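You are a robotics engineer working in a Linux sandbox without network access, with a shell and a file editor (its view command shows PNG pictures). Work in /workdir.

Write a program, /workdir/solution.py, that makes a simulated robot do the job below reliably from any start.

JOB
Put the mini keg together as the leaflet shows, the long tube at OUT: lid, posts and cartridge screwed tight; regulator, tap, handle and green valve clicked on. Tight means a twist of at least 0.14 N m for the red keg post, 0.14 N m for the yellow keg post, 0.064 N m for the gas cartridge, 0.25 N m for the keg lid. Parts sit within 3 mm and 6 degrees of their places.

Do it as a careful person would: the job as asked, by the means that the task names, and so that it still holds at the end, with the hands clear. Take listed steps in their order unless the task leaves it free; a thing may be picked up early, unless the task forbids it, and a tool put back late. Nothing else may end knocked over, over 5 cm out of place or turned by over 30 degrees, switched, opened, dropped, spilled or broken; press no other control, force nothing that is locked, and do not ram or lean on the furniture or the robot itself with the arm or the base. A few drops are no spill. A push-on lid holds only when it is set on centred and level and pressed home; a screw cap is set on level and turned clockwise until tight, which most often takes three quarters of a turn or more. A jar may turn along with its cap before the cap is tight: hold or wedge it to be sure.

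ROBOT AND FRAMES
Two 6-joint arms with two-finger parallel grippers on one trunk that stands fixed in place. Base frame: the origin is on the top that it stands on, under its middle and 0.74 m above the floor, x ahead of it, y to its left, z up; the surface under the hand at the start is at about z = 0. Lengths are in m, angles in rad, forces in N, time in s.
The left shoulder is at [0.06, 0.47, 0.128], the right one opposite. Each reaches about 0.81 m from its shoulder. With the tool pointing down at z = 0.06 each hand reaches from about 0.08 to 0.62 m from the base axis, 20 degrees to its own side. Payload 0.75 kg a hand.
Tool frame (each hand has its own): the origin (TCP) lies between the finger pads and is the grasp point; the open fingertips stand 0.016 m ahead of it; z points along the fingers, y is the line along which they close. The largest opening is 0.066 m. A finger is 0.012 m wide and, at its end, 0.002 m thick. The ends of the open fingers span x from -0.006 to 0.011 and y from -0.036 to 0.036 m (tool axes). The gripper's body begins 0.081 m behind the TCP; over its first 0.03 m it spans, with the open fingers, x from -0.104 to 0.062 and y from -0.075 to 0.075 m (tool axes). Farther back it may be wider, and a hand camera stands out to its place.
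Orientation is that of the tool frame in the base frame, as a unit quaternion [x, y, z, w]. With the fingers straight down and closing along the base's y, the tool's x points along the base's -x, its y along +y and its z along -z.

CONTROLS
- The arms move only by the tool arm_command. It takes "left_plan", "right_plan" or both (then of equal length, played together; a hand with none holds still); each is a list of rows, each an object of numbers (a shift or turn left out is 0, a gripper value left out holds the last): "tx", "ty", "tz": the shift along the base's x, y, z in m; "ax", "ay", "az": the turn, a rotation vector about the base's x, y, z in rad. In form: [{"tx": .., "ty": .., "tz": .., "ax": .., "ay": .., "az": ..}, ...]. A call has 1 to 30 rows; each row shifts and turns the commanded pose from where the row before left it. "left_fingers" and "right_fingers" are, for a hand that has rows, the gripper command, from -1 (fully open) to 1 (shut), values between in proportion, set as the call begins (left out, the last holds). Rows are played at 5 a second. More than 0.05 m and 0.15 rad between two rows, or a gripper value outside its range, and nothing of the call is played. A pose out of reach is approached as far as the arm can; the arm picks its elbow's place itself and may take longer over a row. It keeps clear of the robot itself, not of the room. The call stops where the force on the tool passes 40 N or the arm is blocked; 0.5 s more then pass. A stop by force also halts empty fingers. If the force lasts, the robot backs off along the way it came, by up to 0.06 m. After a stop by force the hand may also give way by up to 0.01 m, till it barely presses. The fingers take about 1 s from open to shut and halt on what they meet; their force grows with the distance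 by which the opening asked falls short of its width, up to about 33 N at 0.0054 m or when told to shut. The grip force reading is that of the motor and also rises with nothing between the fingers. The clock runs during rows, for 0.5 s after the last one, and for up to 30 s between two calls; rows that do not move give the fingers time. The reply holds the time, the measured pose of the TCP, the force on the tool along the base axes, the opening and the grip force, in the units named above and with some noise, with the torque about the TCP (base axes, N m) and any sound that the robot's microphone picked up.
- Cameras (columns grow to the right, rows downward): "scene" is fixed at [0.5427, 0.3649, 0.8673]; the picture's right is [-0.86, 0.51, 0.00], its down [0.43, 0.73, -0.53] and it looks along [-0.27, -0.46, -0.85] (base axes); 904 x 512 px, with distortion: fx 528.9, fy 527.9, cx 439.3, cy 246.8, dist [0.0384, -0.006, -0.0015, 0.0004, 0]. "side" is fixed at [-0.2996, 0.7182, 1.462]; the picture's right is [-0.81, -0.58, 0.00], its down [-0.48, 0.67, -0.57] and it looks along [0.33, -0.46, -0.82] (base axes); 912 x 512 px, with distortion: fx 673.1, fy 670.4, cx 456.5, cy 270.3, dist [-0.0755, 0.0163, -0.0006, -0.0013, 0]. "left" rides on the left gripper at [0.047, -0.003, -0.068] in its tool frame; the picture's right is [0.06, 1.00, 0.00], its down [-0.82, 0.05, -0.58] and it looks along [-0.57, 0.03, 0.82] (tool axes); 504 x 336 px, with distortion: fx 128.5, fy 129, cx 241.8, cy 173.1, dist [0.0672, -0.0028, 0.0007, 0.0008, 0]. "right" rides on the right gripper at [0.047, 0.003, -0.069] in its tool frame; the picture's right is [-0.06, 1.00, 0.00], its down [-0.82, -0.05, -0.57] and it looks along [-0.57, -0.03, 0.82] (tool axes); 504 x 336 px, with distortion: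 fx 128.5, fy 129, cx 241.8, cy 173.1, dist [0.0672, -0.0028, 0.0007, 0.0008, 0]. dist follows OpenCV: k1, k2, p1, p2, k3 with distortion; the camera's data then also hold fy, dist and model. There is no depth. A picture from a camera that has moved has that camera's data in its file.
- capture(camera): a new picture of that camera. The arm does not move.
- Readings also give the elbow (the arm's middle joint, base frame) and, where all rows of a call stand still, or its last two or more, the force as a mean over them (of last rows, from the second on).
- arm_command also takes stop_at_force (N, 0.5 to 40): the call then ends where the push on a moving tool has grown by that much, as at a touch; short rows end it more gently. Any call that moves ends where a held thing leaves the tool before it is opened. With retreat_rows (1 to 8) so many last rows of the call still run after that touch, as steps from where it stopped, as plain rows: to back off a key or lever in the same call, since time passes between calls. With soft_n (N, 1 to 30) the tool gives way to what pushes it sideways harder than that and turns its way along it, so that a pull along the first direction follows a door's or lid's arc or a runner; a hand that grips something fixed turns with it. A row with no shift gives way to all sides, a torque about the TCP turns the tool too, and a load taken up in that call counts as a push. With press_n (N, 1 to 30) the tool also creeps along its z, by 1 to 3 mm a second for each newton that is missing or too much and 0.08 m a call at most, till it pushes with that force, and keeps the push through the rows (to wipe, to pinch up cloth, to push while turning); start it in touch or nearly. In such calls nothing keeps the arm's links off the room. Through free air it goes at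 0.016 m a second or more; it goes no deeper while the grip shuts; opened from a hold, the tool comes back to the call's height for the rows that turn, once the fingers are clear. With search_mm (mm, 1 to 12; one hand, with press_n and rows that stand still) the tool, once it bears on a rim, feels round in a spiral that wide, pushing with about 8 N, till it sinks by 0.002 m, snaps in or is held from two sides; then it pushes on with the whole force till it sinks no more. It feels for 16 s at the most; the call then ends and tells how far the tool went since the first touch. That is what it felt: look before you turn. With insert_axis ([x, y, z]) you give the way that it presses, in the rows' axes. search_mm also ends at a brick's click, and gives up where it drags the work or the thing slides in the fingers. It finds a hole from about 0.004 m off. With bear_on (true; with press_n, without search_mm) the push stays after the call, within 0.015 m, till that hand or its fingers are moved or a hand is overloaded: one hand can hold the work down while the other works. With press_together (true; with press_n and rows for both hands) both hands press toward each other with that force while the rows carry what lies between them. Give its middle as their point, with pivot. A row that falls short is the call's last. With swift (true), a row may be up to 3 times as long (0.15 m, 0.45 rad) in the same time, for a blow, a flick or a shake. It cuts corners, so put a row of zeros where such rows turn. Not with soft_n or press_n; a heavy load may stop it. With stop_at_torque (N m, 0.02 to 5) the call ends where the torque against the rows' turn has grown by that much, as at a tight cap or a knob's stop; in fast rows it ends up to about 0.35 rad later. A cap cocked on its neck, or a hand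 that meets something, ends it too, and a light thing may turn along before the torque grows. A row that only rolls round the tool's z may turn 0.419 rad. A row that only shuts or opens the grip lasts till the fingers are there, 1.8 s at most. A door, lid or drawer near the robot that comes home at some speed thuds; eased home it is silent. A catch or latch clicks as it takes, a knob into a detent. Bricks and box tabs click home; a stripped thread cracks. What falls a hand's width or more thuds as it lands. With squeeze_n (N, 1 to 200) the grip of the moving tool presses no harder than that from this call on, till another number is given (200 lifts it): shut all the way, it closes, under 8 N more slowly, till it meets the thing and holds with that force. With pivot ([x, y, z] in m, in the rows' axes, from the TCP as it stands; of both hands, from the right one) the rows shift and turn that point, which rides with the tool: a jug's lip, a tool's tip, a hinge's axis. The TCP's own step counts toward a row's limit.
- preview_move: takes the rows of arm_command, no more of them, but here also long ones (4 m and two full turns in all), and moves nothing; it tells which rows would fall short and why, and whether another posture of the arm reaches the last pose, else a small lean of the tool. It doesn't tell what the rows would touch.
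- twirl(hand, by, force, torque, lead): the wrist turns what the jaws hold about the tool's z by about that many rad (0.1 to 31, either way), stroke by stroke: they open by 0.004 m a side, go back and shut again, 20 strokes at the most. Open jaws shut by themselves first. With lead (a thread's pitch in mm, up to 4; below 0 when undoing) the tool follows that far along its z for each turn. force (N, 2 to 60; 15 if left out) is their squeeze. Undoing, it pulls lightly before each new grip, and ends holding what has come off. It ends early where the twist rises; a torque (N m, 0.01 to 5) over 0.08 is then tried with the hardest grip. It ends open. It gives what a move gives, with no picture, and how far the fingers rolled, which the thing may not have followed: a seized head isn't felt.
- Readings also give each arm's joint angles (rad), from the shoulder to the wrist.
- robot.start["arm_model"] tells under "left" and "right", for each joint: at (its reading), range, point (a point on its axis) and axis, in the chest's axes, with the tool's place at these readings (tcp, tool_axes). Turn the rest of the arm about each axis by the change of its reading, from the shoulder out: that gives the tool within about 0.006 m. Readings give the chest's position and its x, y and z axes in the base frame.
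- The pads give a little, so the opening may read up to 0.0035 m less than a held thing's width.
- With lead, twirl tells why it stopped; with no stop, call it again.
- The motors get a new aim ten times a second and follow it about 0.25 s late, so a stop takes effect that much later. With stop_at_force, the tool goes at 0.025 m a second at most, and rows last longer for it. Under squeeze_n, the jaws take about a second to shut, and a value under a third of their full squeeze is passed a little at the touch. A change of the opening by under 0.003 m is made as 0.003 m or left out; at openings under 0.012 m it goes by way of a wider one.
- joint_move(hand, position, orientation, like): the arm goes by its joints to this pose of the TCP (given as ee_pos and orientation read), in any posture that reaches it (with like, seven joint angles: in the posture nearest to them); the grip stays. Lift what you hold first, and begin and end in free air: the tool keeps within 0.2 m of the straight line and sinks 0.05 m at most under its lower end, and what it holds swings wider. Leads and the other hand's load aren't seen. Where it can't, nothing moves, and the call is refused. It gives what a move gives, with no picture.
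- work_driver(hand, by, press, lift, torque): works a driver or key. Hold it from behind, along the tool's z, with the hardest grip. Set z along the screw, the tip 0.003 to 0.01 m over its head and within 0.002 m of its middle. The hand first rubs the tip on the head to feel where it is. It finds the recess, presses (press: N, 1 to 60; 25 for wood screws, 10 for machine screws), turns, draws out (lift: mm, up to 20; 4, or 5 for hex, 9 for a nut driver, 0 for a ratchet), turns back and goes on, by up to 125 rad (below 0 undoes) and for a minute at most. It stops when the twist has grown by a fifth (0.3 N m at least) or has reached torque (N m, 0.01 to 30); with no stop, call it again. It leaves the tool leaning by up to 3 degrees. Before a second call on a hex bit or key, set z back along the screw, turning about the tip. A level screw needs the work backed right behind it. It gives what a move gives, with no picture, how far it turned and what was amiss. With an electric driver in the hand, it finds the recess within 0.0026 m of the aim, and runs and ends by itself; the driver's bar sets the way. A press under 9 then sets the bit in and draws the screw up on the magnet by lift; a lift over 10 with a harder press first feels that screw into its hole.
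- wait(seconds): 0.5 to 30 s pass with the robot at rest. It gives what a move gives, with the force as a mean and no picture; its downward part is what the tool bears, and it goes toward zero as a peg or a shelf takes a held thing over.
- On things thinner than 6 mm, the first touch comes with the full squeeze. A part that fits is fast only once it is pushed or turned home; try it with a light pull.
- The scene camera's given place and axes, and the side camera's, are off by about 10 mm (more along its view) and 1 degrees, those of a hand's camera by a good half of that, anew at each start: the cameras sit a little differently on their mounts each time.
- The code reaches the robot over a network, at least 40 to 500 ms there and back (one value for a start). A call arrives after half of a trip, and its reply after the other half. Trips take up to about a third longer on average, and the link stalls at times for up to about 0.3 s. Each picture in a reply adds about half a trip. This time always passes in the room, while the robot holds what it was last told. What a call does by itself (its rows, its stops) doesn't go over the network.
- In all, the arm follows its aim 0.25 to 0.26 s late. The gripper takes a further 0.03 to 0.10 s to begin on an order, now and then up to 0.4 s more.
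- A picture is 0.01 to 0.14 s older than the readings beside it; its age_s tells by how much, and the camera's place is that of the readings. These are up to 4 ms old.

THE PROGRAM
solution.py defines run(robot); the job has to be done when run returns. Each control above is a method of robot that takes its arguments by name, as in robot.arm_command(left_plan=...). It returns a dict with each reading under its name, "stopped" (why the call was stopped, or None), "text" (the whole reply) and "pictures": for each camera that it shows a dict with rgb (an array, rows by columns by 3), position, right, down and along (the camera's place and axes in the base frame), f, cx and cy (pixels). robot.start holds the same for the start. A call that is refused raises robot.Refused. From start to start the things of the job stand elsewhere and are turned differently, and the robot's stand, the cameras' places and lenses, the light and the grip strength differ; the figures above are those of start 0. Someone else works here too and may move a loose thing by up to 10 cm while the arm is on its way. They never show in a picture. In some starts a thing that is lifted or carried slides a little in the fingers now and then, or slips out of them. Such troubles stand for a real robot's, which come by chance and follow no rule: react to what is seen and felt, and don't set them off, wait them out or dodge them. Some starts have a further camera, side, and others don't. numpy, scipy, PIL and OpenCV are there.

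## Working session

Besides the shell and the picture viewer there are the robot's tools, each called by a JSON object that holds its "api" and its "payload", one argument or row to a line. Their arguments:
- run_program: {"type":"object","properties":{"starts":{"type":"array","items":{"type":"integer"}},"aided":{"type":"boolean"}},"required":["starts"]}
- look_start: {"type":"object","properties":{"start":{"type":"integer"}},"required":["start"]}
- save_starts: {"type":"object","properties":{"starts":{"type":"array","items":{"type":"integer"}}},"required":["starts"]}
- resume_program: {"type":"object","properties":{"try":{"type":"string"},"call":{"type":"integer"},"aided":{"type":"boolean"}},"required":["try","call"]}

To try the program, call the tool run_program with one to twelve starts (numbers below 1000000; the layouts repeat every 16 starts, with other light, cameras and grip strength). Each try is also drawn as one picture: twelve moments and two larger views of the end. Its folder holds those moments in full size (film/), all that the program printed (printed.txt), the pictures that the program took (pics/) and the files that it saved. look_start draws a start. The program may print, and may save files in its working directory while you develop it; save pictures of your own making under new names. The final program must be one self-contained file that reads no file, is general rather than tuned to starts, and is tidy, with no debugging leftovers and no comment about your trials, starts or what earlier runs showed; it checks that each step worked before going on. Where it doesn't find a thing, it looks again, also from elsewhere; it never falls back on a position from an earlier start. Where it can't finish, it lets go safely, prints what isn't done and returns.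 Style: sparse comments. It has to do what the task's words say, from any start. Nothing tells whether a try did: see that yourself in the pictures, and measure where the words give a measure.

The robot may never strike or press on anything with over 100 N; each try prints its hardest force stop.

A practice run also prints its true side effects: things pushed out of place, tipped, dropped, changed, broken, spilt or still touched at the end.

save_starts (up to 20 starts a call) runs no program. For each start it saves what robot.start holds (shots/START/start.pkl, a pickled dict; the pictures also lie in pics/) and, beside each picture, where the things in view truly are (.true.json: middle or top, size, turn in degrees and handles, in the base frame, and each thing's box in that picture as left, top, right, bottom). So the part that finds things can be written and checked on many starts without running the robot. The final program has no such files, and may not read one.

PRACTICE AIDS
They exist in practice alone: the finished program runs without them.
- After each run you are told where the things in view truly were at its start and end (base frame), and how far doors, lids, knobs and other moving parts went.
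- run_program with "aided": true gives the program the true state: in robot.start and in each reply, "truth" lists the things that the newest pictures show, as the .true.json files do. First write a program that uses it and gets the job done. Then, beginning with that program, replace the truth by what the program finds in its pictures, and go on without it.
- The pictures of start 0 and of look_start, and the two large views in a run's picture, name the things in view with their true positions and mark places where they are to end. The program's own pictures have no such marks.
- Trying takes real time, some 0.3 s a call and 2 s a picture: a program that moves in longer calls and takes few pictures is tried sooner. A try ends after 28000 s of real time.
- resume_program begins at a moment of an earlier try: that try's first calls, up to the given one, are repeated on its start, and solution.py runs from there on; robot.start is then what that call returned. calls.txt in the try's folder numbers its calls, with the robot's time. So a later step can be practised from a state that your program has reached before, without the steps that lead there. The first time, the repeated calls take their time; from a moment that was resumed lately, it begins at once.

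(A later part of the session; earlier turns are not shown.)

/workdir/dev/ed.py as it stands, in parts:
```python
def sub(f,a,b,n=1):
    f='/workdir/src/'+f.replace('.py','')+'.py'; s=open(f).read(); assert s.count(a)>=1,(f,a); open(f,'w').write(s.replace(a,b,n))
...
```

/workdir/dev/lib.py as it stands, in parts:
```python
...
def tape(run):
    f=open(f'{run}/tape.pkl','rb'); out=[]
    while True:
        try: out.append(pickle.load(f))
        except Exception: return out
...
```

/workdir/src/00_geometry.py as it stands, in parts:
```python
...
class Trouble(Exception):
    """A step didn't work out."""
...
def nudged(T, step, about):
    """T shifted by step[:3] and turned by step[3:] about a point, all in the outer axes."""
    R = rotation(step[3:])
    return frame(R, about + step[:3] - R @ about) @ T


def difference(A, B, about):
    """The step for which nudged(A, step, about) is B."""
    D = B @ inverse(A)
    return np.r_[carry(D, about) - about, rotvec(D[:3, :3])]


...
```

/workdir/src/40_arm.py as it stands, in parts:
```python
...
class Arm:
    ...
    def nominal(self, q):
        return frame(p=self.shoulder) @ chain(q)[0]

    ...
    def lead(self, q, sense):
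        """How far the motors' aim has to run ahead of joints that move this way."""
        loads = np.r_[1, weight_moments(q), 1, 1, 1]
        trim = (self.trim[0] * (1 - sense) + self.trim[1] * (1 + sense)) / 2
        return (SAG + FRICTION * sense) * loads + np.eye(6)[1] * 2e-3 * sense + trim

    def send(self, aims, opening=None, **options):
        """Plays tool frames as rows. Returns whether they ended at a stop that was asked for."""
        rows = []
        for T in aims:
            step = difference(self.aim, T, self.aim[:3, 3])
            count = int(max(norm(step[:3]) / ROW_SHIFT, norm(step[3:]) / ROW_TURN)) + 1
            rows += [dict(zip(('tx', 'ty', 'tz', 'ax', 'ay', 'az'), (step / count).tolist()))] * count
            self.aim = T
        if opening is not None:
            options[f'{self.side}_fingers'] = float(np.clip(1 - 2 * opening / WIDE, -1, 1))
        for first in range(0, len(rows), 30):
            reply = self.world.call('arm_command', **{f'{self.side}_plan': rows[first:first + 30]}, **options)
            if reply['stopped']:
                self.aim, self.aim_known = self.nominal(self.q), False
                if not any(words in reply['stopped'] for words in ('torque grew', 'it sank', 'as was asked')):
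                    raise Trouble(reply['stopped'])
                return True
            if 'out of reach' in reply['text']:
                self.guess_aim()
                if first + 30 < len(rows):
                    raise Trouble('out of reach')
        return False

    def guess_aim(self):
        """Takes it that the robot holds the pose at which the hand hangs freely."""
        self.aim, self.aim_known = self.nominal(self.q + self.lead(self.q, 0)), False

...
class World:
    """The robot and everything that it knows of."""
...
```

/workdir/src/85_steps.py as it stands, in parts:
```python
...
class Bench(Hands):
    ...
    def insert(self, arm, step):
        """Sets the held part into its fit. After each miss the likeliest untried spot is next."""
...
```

```bash
cd /workdir; cat > tmp/t9.py <<'E'
import sys; sys.path.insert(0,'/workdir/dev')
from lib import *
for run in sorted(glob.glob('runs/06[23]_*')):
    T=tape(run)
    class R: start=T[0][2]; Refused=Exception
    w=World(R)
    st={}
    for n,(name,k,r) in enumerate(T[1:],1):
        if 'refused' in r: continue
        for a in w.arms:
            if name=='joint_move' and k['hand']==a.side and a.side in st:
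                s=st.pop(a.side)
                real=a.nominal(a.q+a.lead(a.q,0))
                print(run[5:],s['n'],a.side[0],s['why'][:22],'after',n-s['n'],'off',(difference(s['aim'],real,real[:3,3])*1e3).round(0),'sag',(s['sag']*1e3).round(0))
        if 'clock' in r: w.reading=r
        for a in w.arms:
            if a.side in st:
                for row in k.get(a.side+'_plan',[]):
                    v=np.array([row.get(x,0) for x in('tx','ty','tz','ax','ay','az')]); A=st[a.side]['aim']; st[a.side]['aim']=nudged(A,v,A[:3,3])
            if r.get('stopped') and a.side+'_plan' in k:
                st[a.side]=dict(n=n,why=r['stopped'],aim=a.nominal(a.q),sag=difference(a.nominal(a.q),a.nominal(a.q+a.lead(a.q,0)),a.nominal(a.q)[:3,3])[:3])
E
python tmp/t9.py | cut -c1-170 | head -70
```

```text
062_start80 320 r stopped in row 4 (righ after 5 off [ 1.  1.  2.  5. -4. 17.] sag [ 1.  1. 12.]
062_start80 397 r stopped in row 1 (righ after 26 off [  1.   2.  10. -17.  -1.  12.] sag [ 1.  1. 11.]
062_start81 322 r stopped in row 6 (righ after 6 off [ 1.  1.  1.  1. -3. 19.] sag [ 1.  1. 12.]
062_start81 378 r stopped in row 3 (righ after 22 off [  1.   2.   9. -16.  -4.  17.] sag [ 1.  0. 10.]
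062_start83 320 r stopped in row 6 (righ after 7 off [ 2.  2.  2.  3. -7. 34.] sag [ 1.  2. 10.]
062_start83 375 l stopped in row 3 (left after 15 off [ 0. -2. 18.  9. -1.  2.] sag [ 0. -1. 17.]
062_start83 886 r stopped in row 1 (righ after 7 off [-1.  3.  2. 10. -9. 13.] sag [2. 3. 4.]
062_start84 371 r stopped in row 3 (righ after 10 off [ -1.   3.  17.   7. -16.  19.] sag [1. 1. 8.]
062_start85 308 r stopped in row 6 (righ after 5 off [ 2.  2.  1.  4. -3. -1.] sag [ 1.  2. 10.]
062_start85 339 r stopped in row 3 (righ after 21 off [ 2.  2.  7. 14.  6. -9.] sag [ 0.  1. 10.]
063_start86 316 r stopped in row 5 (righ after 5 off [ 1.  2.  0.  1. -2. 12.] sag [ 1.  1. 11.]
063_start86 355 r stopped in row 3 (righ after 27 off [  1.  -0.   9. -18.  -0.  18.] sag [ 1.  0. 10.]
063_start87 356 r stopped in row 11 (rig after 3 off [ 1. -1.  1. -3. -3.  2.] sag [ 3. -0.  8.]
063_start87 398 r stopped in row 3 (righ after 22 off [  1.   2.   9. -16.   4.  14.] sag [ 1.  1. 10.]
063_start88 314 r stopped in row 5 (righ after 5 off [ 1.  1.  1.  0. -3. 10.] sag [ 1.  2. 12.]
063_start88 349 r stopped in row 1 (righ after 27 off [  2.   2.   8. -10.  -0. -15.] sag [ 0.  1. 10.]
063_start89 305 r stopped in row 6 (righ after 7 off [  1.   3.   6.   9. -13.  10.] sag [ 1.  1. 11.]
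063_start89 344 r stopped in row 3 (righ after 21 off [  1.   2.   8. -13.   4.  17.] sag [ 1.  0. 10.]
063_start90 365 l stopped in row 3 (left after 16 off [ 1. -1.  6. -5. -6. -2.] sag [ 1. -1. 20.]
063_start91 367 r stopped in row 3 (righ after 27 off [  2.   3.   8. -18.  -6.  13.] sag [ 1.  1. 11.]
063_start92 108 r stopped in row 7 (righ after 1 off [ 1.  2.  3.  9. -5. -0.] sag [1. 2. 3.]
063_start93 313 r stopped in row 5 (righ after 5 off [ 1.  1.  2.  8. -5.  6.] sag [ 1.  1. 12.]
063_start93 350 r stopped in row 1 (righ after 27 off [  3.   2.   8.   8.   9. -11.] sag [ 0.  1. 11.]
063_start93 1103 r stopped in row 6 (righ after 8 off [  0.   2.   7.  10. -10.   8.] sag [-0. -0. 14.]
```

```bash
cd /workdir; cat dev/ed.py; python - <<'E'
import sys; sys.path.insert(0,'dev')
from ed import *
sub('40_arm.py',"""                self.aim, self.aim_known = self.nominal(self.q), False
                if not any(words in reply['stopped'] for words in ('torque grew', 'it sank', 'as was asked')):
                    raise Trouble(reply['stopped'])
                return True
""","""                for arm in self.world.arms:
                    arm.guess_aim()
                if 'torque grew' in reply['stopped']:
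                    self.aim = self.nominal(self.q)
                elif not any(words in reply['stopped'] for words in ('it sank', 'as was asked')):
                    raise Trouble(reply['stopped'])
                return True
""")
E
grep -n "stop\]" runs/06[23]_*/printed.txt | sed 's/.*arm_command//' | sed 's/[0-9.]\+/N/g' | sort | uniq -c | sort -rn | cut -c1-330
```

```text
def sub(f,a,b,n=1):
    f='/workdir/src/'+f.replace('.py','')+'.py'; s=open(f).read(); assert s.count(a)>=1,(f,a); open(f,'w').write(s.replace(a,b,n))
def between(f,a,b,new):
    f='/workdir/src/'+f.replace('.py','')+'.py'; s=open(f).read(); i=s.index(a); j=s.index(b,i) if b else len(s); open(f,'w').write(s[:i]+new+s[j:])
     13  stopped in row N (right hand): the torque grew by the amount asked; the commanded pose is now the measured one
      7  stopped in row N (right hand): it sank and bears again, or is held from two sides; the commanded pose is now the measured one
      3  stopped in row N (right hand): the force on the tool changed by as much as was asked; the commanded pose now lies on the row's line, as far along as the tool got
      2  stopped in row N (left hand): it sank and bears again, or is held from two sides; the commanded pose is now the measured one
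      1  stopped in row N (right hand): the held thing left the tool; the commanded pose is now the measured one
      1  stopped in row N (right hand): the force on the tool passed its limit at N N (the readings are from after the stop); the commanded pose is now the measured one
      1  stopped in row N (right hand): the arm was blocked (upper arm on something outside); the commanded pose is now the measured one
```

```bash
cd /workdir; cat src/00_geometry.py src/10_vision.py
```

```text
"""Puts the mini keg together with two arms, guided by their hand cameras."""
import collections
import functools
import itertools

import cv2
import numpy as np
from scipy.spatial import ConvexHull

MM = 1e-3
DEG = np.pi / 180
UP = np.array([0., 0., 1.])
X, Y, Z = range(3)


class Trouble(Exception):
    """A step didn't work out."""


class BadGrip(Trouble):
    """The held part has to be put down and taken anew."""


# ---------------------------------------------------------------- geometry

def norm(v):
    return np.linalg.norm(v, axis=-1)


def unit(v):
    return np.asarray(v, float) / (norm(v)[..., None] + 1e-12)


def wrap(angle):
    return (angle + np.pi) % (2 * np.pi) - np.pi


def turn(axis, angle):
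    R = np.zeros(np.shape(angle) + (3, 3))
    i, j = (axis + 1) % 3, (axis + 2) % 3
    R[..., axis, axis] = 1
    R[..., i, i] = R[..., j, j] = np.cos(angle)
    R[..., j, i] = np.sin(angle)
    R[..., i, j] = -np.sin(angle)
    return R


def rotation(vector):
    return cv2.Rodrigues(np.array(vector, float))[0]


def rotvec(R):
    sine = np.array([R[2, 1] - R[1, 2], R[0, 2] - R[2, 0], R[1, 0] - R[0, 1]]) / 2
    cosine = (np.trace(R) - 1) / 2
    if cosine < -0.9:
        return cv2.Rodrigues(np.array(R))[0].ravel()
    return unit(sine) * np.arctan2(norm(sine), cosine)


def angle_between(a, b):
    return np.arctan2(norm(np.cross(a, b)), np.sum(np.multiply(a, b), -1))


def frame(R=np.eye(3), p=(0., 0., 0.)):
    T = np.zeros(np.broadcast_shapes(np.shape(R)[:-2], np.shape(p)[:-1]) + (4, 4))
    T[..., :3, :3], T[..., :3, 3], T[..., 3, 3] = R, p, 1
    return T


def shift(x=0., y=0., z=0.):
    return frame(p=np.stack(np.broadcast_arrays(x, y, z), -1))


def spin(angle):
    return frame(turn(Z, angle))


def inverse(T):
    R = np.swapaxes(T[..., :3, :3], -1, -2)
    return frame(R, -(R @ T[..., :3, 3:])[..., 0])


def carry(T, points):
    """Points (n x 3, or a single one) taken through one frame or a stack of frames."""
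    if np.ndim(points) == 1:
        return T[..., :3, :3] @ np.asarray(points, float) + T[..., :3, 3]
    offset = T[:3, 3] if T.ndim == 2 else T[..., None, :3, 3]
    return points @ np.swapaxes(T[..., :3, :3], -1, -2) + offset


def nudged(T, step, about):
    """T shifted by step[:3] and turned by step[3:] about a point, all in the outer axes."""
    R = rotation(step[3:])
    return frame(R, about + step[:3] - R @ about) @ T


def difference(A, B, about):
    """The step for which nudged(A, step, about) is B."""
    D = B @ inverse(A)
    return np.r_[carry(D, about) - about, rotvec(D[:3, :3])]


def ring(radius, count, z=0.):
    a = np.arange(count) * 2 * np.pi / count
    return np.stack([radius * np.cos(a), radius * np.sin(a), np.full(count, z)], 1)


def grid(*axes):
    return np.stack(np.meshgrid(*axes, indexing='ij'), -1).reshape(-1, len(axes))


def span(reach, step):
    return np.arange(-round(reach / step), round(reach / step) + 1) * step


def ramp(value, zero, one):
    return np.clip((value - zero) / (one - zero), 0, 1)


def bend(a, b):
    """The least rotation that takes direction a to direction b."""
    return rotation(unit(np.cross(a, b)) * angle_between(a, b))
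# ---------------------------------------------------------------- pictures and edge models

class Picture:
    def __init__(self, data):
        self.rgb = data['rgb']
        self.size = np.array(self.rgb.shape[1::-1])
        self.focal = np.array([data['f'], data.get('fy', data['f'])])
        self.centre = np.array([data['cx'], data['cy']])
        self.dist = data.get('dist', np.zeros(5))
        u, _, v = np.linalg.svd(np.array([data['right'], data['down'], data['along']]).T)
        self.pose = frame(u @ v, data['position'])
        self.free = np.ones(self.rgb.shape[:2], np.uint8)
        self.hands, self.loads = [], []

    @property
    def eye(self):
        return self.pose[:3, 3]

    def pixels(self, Q):
        z = np.maximum(Q[..., 2], 1e-4)
        x, y = np.clip(Q[..., 0] / z, -2.6, 2.6), np.clip(Q[..., 1] / z, -2.6, 2.6)
        k1, k2, p1, p2, k3 = self.dist
        r = x * x + y * y
        u = x * k + 2 * p1 * x * y + p2 * (r + 2 * x * x)
        v = y * k + 2 * p2 * x * y + p1 * (r + 2 * y * y)
        return np.stack([u, v], -1) * self.focal + self.centre

    def project(self, P):
        return self.pixels((P - self.eye) @ self.pose[:3, :3])

    def rays(self, uv):
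        Q = np.ones(np.shape(uv)[:-1] + (3,))
        Q[..., :2] = (uv - self.centre) / self.focal
        for _ in range(20):
            Q[..., :2] += 0.7 * (uv - self.pixels(Q)) / self.focal
        return unit(Q @ self.pose[:3, :3].T)

    def on_level(self, uv, z):
        d = self.rays(uv)
        return self.eye + d * ((z - self.eye[2]) / np.minimum(d[..., 2], -1e-3))[..., None]

    def shows(self, uv):
        inside = ((uv > 3) & (uv < self.size - 4)).all(-1)
        return inside & (sample(self.free, uv, cv2.INTER_NEAREST) > 0)

    @functools.lru_cache(8)
    def gradient(self):
        """Slopes of brightness and colour, along u and along v."""
        r, g, b = cv2.split(cv2.GaussianBlur(self.rgb.astype(np.float32), (0, 0), 0.6))
        F = cv2.merge([(r + g + b) / 120, (r - b) / 40, (2 * g - r - b) / 60])
        return cv2.Scharr(F, -1, 1, 0) / 32, cv2.Scharr(F, -1, 0, 1) / 32

    @functools.lru_cache(24)
    def tint(self):
        """Per pixel: log brightness, redness and yellowness, each against the table's wood."""
        r, g, b = cv2.split(np.log(cv2.GaussianBlur(self.rgb.astype(np.float32), (0, 0), 0.5) + 12))
        image = cv2.merge([(r + g + b) / 3, r - g, g - b])
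        uv = self.project(grid(np.arange(0.05, 0.6, 0.01), np.arange(-0.6, 0.33, 0.01), [0]))
        wood = sample(image, uv[self.shows(uv)])
        wood = wood[wood[:, 1] + wood[:, 2] > 0.3]
        return image - np.float32(np.median(wood, 0) if len(wood) > 50 else [4.9, 0.28, 0.4])

    @functools.lru_cache(8)
    def roughness(self):
        """Per pixel, from 0 to 1: how much fine grey pattern lies about it."""
        light, red, yellow = cv2.split(self.tint())
        detail = cv2.GaussianBlur(np.abs(light - cv2.GaussianBlur(light, (0, 0), 1.5)), (0, 0), 1.2)
        return np.float32(ramp(detail, 0.012, 0.05) * ramp(red + yellow, 0.2, -0.1))

    def slope(self, uv, normal, sign=0):
        """Strength of an edge across normal; with sign, only of one that brightens that way."""
        du, dv = (sample(g, uv) for g in self.gradient())
        across = du * normal[..., :1] + dv * normal[..., 1:]
        along = du * normal[..., 1:] - dv * normal[..., :1]
        strength = np.maximum(norm(across) - 0.7 * norm(along), 0)
        return strength * (sign * across[..., 0] >= 0)


def sample(image, uv, mode=cv2.INTER_LINEAR):
    flat = np.asarray(uv, np.float32).reshape(-1, 2)
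    count = len(flat)
    flat = np.resize(flat, (count // 512 + 1, 512, 2))
    out = cv2.remap(image, flat, None, mode, borderMode=cv2.BORDER_REPLICATE)
    return out.reshape((-1,) + image.shape[2:])[:count].reshape(np.shape(uv)[:-1] + image.shape[2:])


class Lathe:
    """A body of revolution. Its profile (r, z in mm) runs up the outside and down any bore.

    The rims listed in soft only show against the background."""

    def __init__(self, profile, colour=None, place=np.eye(4), soft=()):
        self.v = np.array(profile, float) * MM
        self.place, self.colour, self.soft = place, colour, soft
        self.d = np.diff(self.v, axis=0)
        self.n = unit(self.d[:, ::-1] * [1, -1])
        self.middle = carry(place, [0, 0, self.v[:, 1].mean()])

    def outline(self, eye, step):
        """Points, with their tangents, on the rims and contours that face the eye."""
        c = carry(inverse(self.place), eye)
        rho, phi = np.hypot(c[0], c[1]), np.arctan2(c[1], c[0])
        limit = (self.n * self.v[:-1]).sum(1) - self.n[:, 1] * c[2]
        points, tangents = [np.zeros((0, 3))], [np.zeros((0, 3))]
        for i in np.flatnonzero(self.v[:, 0]):
            way = ring(1, int(np.clip(2 * np.pi * self.v[i, 0] / step, 8, 120)))
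            a, b = max(i - 1, 0), min(i, len(self.n) - 1)
            fa, fb = (self.n[k, 0] * (way @ c) > limit[k] for k in (a, b))
            convex = self.n[a, 0] * self.n[b, 1] >= self.n[a, 1] * self.n[b, 0]
            way = way[(fa ^ fb) & convex if i in self.soft else fa | fb if convex else fa & fb]
            points.append(way * self.v[i, 0] + UP * self.v[i, 1])
            tangents.append(way[:, [1, 0, 2]] * [-1, 1, 0])
        for i in range(len(self.n)):
            count = int(norm(self.d[i]) / step + 0.3)
            if not count or abs(limit[i]) >= self.n[i, 0] * rho:
                continue
            rz = self.v[i] + self.d[i] * (np.arange(count)[:, None] + 0.5) / count
            for a in phi + np.array([1, -1]) * np.arccos(limit[i] / (self.n[i, 0] * rho)):
                plane = np.array([[np.cos(a), np.sin(a), 0], UP])
                points.append(rz @ plane)
                tangents.append(np.tile(unit(self.d[i]) @ plane, (count, 1)))
        return carry(self.place, np.vstack(points)), np.vstack(tangents) @ self.place[:3, :3].T

    def surface(self, step):
        """Evenly spread points of the outer faces, with their normals."""
        points, normals = [], []
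        for v, d, n in zip(self.v, self.d, self.n):
            count = int(norm(d) / step) + 1 if n[0] > -0.1 else 0
            for r, z in v + d * (np.arange(count)[:, None] + 0.5) / max(count, 1):
                way = ring(1, int(2 * np.pi * r * norm(d) / count / step ** 2) + 2)
                points.append(way * r + UP * z)
                normals.append(way * n[0] + UP * n[1])
        return carry(self.place, np.vstack(points)), np.vstack(normals) @ self.place[:3, :3].T

    def corners(self, count=12):
        return carry(self.place, np.vstack([ring(r, count, z) for r, z in self.v if r > 0]))

    def hit(self, eye, rays):
        """How far each ray gets before it meets the body."""
        c, d = carry(inverse(self.place), eye), rays @ self.place[:3, :3]
        (r0, z0), (dr, dz) = self.v[:-1].T, self.d.T
        flat = np.abs(dz) < 1e-7
        k = np.where(flat, 0, dr / np.where(flat, 1, dz))
        dd, cd, cc = (d[:, :2] ** 2).sum(1)[:, None], (d[:, :2] @ c[:2])[:, None], c[:2] @ c[:2]
        e, g = r0 + k * (c[2] - z0), k * d[:, 2:]
        with np.errstate(all='ignore'):
            t = (z0 - c[2]) / d[:, 2:]
            u = (np.sqrt(cc + 2 * t * cd + t * t * dd) - r0) / dr
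            best = np.where(flat & (t > 0) & (u >= 0) & (u <= 1), t, np.inf)
            A, B = dd - g * g, cd - e * g
            root = np.sqrt(B * B - A * (cc - e * e))
            for t in ((-B - root) / A, (-B + root) / A):
                u = (c[2] + t * d[:, 2:] - z0) / dz
                best = np.where(~flat & (t > 0) & (u >= 0) & (u <= 1) & (t < best), t, best)
        return best.min(1)


class Lines:
    """Straight edges between corners (mm); they hide nothing."""

    def __init__(self, corners, closed=True):
        self.v = np.array(list(corners) + list(corners[:1] if closed else []), float) * MM
        self.middle = self.v.mean(0)

    def outline(self, eye, step):
        points, tangents = [], []
        for a, b in zip(self.v, self.v[1:]):
            count = int(np.clip(norm(b - a) / step, 2, 40))
            points.append(a + (b - a) * np.arange(1, count + 1)[:, None] / (count + 1))
            tangents.append(np.tile(unit(b - a), (count, 1)))
        return np.vstack(points), np.vstack(tangents)

    def hit(self, eye, rays):
        return np.full(len(rays), np.inf)


class Hull:
    """The convex body round some points, grown by a margin."""

    def __init__(self, points, margin=0.):
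        planes = np.unique(ConvexHull(points).equations.round(6), axis=0)
        self.normals, self.offsets = planes[:, :3], margin - planes[:, 3]

    def hit(self, eye, rays):
        slope = rays @ self.normals.T
        with np.errstate(all='ignore'):
            t = (self.offsets - self.normals @ eye) / slope
        near, far = np.where(slope < 0, t, -np.inf).max(1), np.where(slope >= 0, t, np.inf).min(1)
        return np.where((near < far) & (near > 0), near, np.inf)


class Block(Hull):
    """A box that stands on z = 0 (sizes in mm); the edges of its top are what shows."""

    def __init__(self, x, y, z):
        super().__init__(grid([-x / 2, x / 2], [-y / 2, y / 2], [0, z]) * MM)
        top = rectangle(0, 0, z, x / 2, y / 2)
        self.middle, self.outline = top.middle, top.outline


class Sheet(Hull):
    """A flat sheet with four corners (mm); all its edges show but the last."""

    def __init__(self, corners):
        lines = Lines(corners, closed=False)
        super().__init__(np.vstack([lines.v, lines.v + [0.2 * MM, 0, 0]]))
        self.middle, self.outline = lines.middle, lines.outline


def rectangle(x, y, z, half_x, half_y):
    return Lines([(x + a * half_x, y + b * half_y, z) for a, b in ((-1, -1), (1, -1), (1, 1), (-1, 1))])


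def hidden(eye, points, blockers):
    """Which points lie behind one of the (bodies, pose) pairs."""
    out = np.zeros(len(points), bool)
    for bodies, T in blockers:
        back = inverse(T)
        origin = carry(back, eye)
        way = carry(back, points) - origin
        for body in bodies:
            out |= body.hit(origin, unit(way)) < norm(way) - 0.6 * MM
    return out


def edge_points(picture, bodies, T, blockers=(), spacing=2.5):
    """The edges of bodies at pose T that the picture can show: points and tangents."""
    eye = carry(inverse(T), picture.eye)
    found = [b.outline(eye, spacing * max(norm(eye - b.middle), 0.03) / picture.focal[0])
             for b in bodies]
    P = carry(T, np.vstack([p for p, _ in found]))
    t = np.vstack([t for _, t in found]) @ T[:3, :3].T
    keep = picture.shows(picture.project(P))
    P, t = P[keep], t[keep]
    keep = ~hidden(picture.eye, P, [(bodies, T), *blockers, *picture.hands])
    return P[keep], t[keep]


def edge_normals(picture, P, t):
    uv = picture.project(P)
    way = unit(picture.project(P + 1e-4 * t) - uv)
    return uv, way[..., ::-1] * [-1, 1]


def nearest_edges(picture, uv, normal, reach, sign=0):
    """For each point, the offset in pixels to the likeliest edge along its normal, and its strength."""
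    s = span(reach + 0.5, 0.5)
    g = picture.slope(uv[:, None] + s[:, None] * normal[:, None], normal[:, None], sign)
    left, mid, right = g[:, :-2], g[:, 1:-1], g[:, 2:]
    peaks = np.where((mid >= left) & (mid > right), mid, 0)
    k = (np.sqrt(peaks) * np.exp(-(s[1:-1] / reach) ** 2)).argmax(1)
    at = np.arange(len(k)), k
    bend = np.minimum(left[at] - 2 * mid[at] + right[at], -1e-9)
    return s[k + 1] + 0.5 * np.clip(0.5 * (left[at] - right[at]) / bend, -0.5, 0.5), peaks[at]


class Match:
    """Model edges set against those of one picture, as a linear problem in the model's pose."""

    def __init__(self, picture, P, t, about, reach, sign=0):
        self.uv, normal = edge_normals(picture, P, t)
        self.offset, strength = nearest_edges(picture, self.uv, normal, reach, sign)
        self.trust = np.clip(strength / 0.2, 0, 1) ** 2
        self.reach = reach
        pull = np.stack([((picture.project(P + 1e-5 * e) - self.uv) * normal).sum(1) / 1e-5
                         for e in np.eye(3)], 1)
        self.J = np.hstack([pull, np.cross(P - about, pull)])

    def equations(self, step, slack):
        """Normal equations; slack is how far the camera may be off its place (m, rad)."""
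        miss = self.offset - self.J @ step
        weight = self.trust / (1 + (miss / (0.3 * self.reach)) ** 2)
        H, b = self.J.T @ (self.J * weight[:, None]), self.J.T @ (weight * self.offset)
        ease = np.linalg.inv(np.eye(6) + H * np.repeat(slack, 3) ** 2)
        return ease @ H, ease @ b

    def support(self, step):
        return self.trust * np.exp(-((self.offset - self.J @ step) / 0.8) ** 2)


class Fit:
    """A pose fitted to edges in one or more pictures.

    edges(picture, T) gives the model's edge points; doubt (6 deviations along axes) is how far
    the pose may stray from T while it turns about the model's point pivot."""

    def __init__(self, pictures, edges, T, pivot, doubt, reaches=(4, 3, 2, 1.5), axes=np.eye(3),
                 slack=(0, 0), sign=0, start=None):
        basis = np.kron(np.eye(2), axes)
        prior = basis @ np.diag(1 / np.square(doubt)) @ basis.T
        self.pose = T if start is None else start
        for reach in reaches:
            about = carry(self.pose, pivot)
            matches = [Match(p, *edges(p, self.pose), about, reach, sign) for p in pictures]
            home, step = difference(self.pose, T, about), np.zeros(6)
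            for _ in range(5):
                self.H, b = (sum(e) for e in zip(*(m.equations(step, slack) for m in matches)))
                step = np.linalg.solve(self.H + prior, b + prior @ home)
            self.pose = nudged(self.pose, step, about)
        self.about = carry(self.pose, pivot)
        self.alone = nudged(self.pose, np.linalg.solve(self.H + prior / 100, b - self.H @ step),
                            self.about)
        self.spread = np.sqrt(np.diag(np.linalg.inv(self.H + prior)))
        support = np.concatenate([m.support(step) for m in matches])
        self.count = len(support)
        self.score = support.sum() / (self.count + 5)


def likeliest(pictures, edges, T, moves, count=3, sign=0):
    """Of the poses moves @ T, those that bring the most edges onto edges in the pictures."""
    score = np.zeros(len(moves))
    for picture in pictures:
        P, t = edges(picture, T)
        uv, normal = edge_normals(picture, carry(moves, P), t @ np.swapaxes(moves[:, :3, :3], 1, 2))
        score += (np.minimum(picture.slope(uv, normal, sign), 0.3) * picture.shows(uv)).sum(1)
    return moves[np.argsort(-score)[:count]] @ T
```

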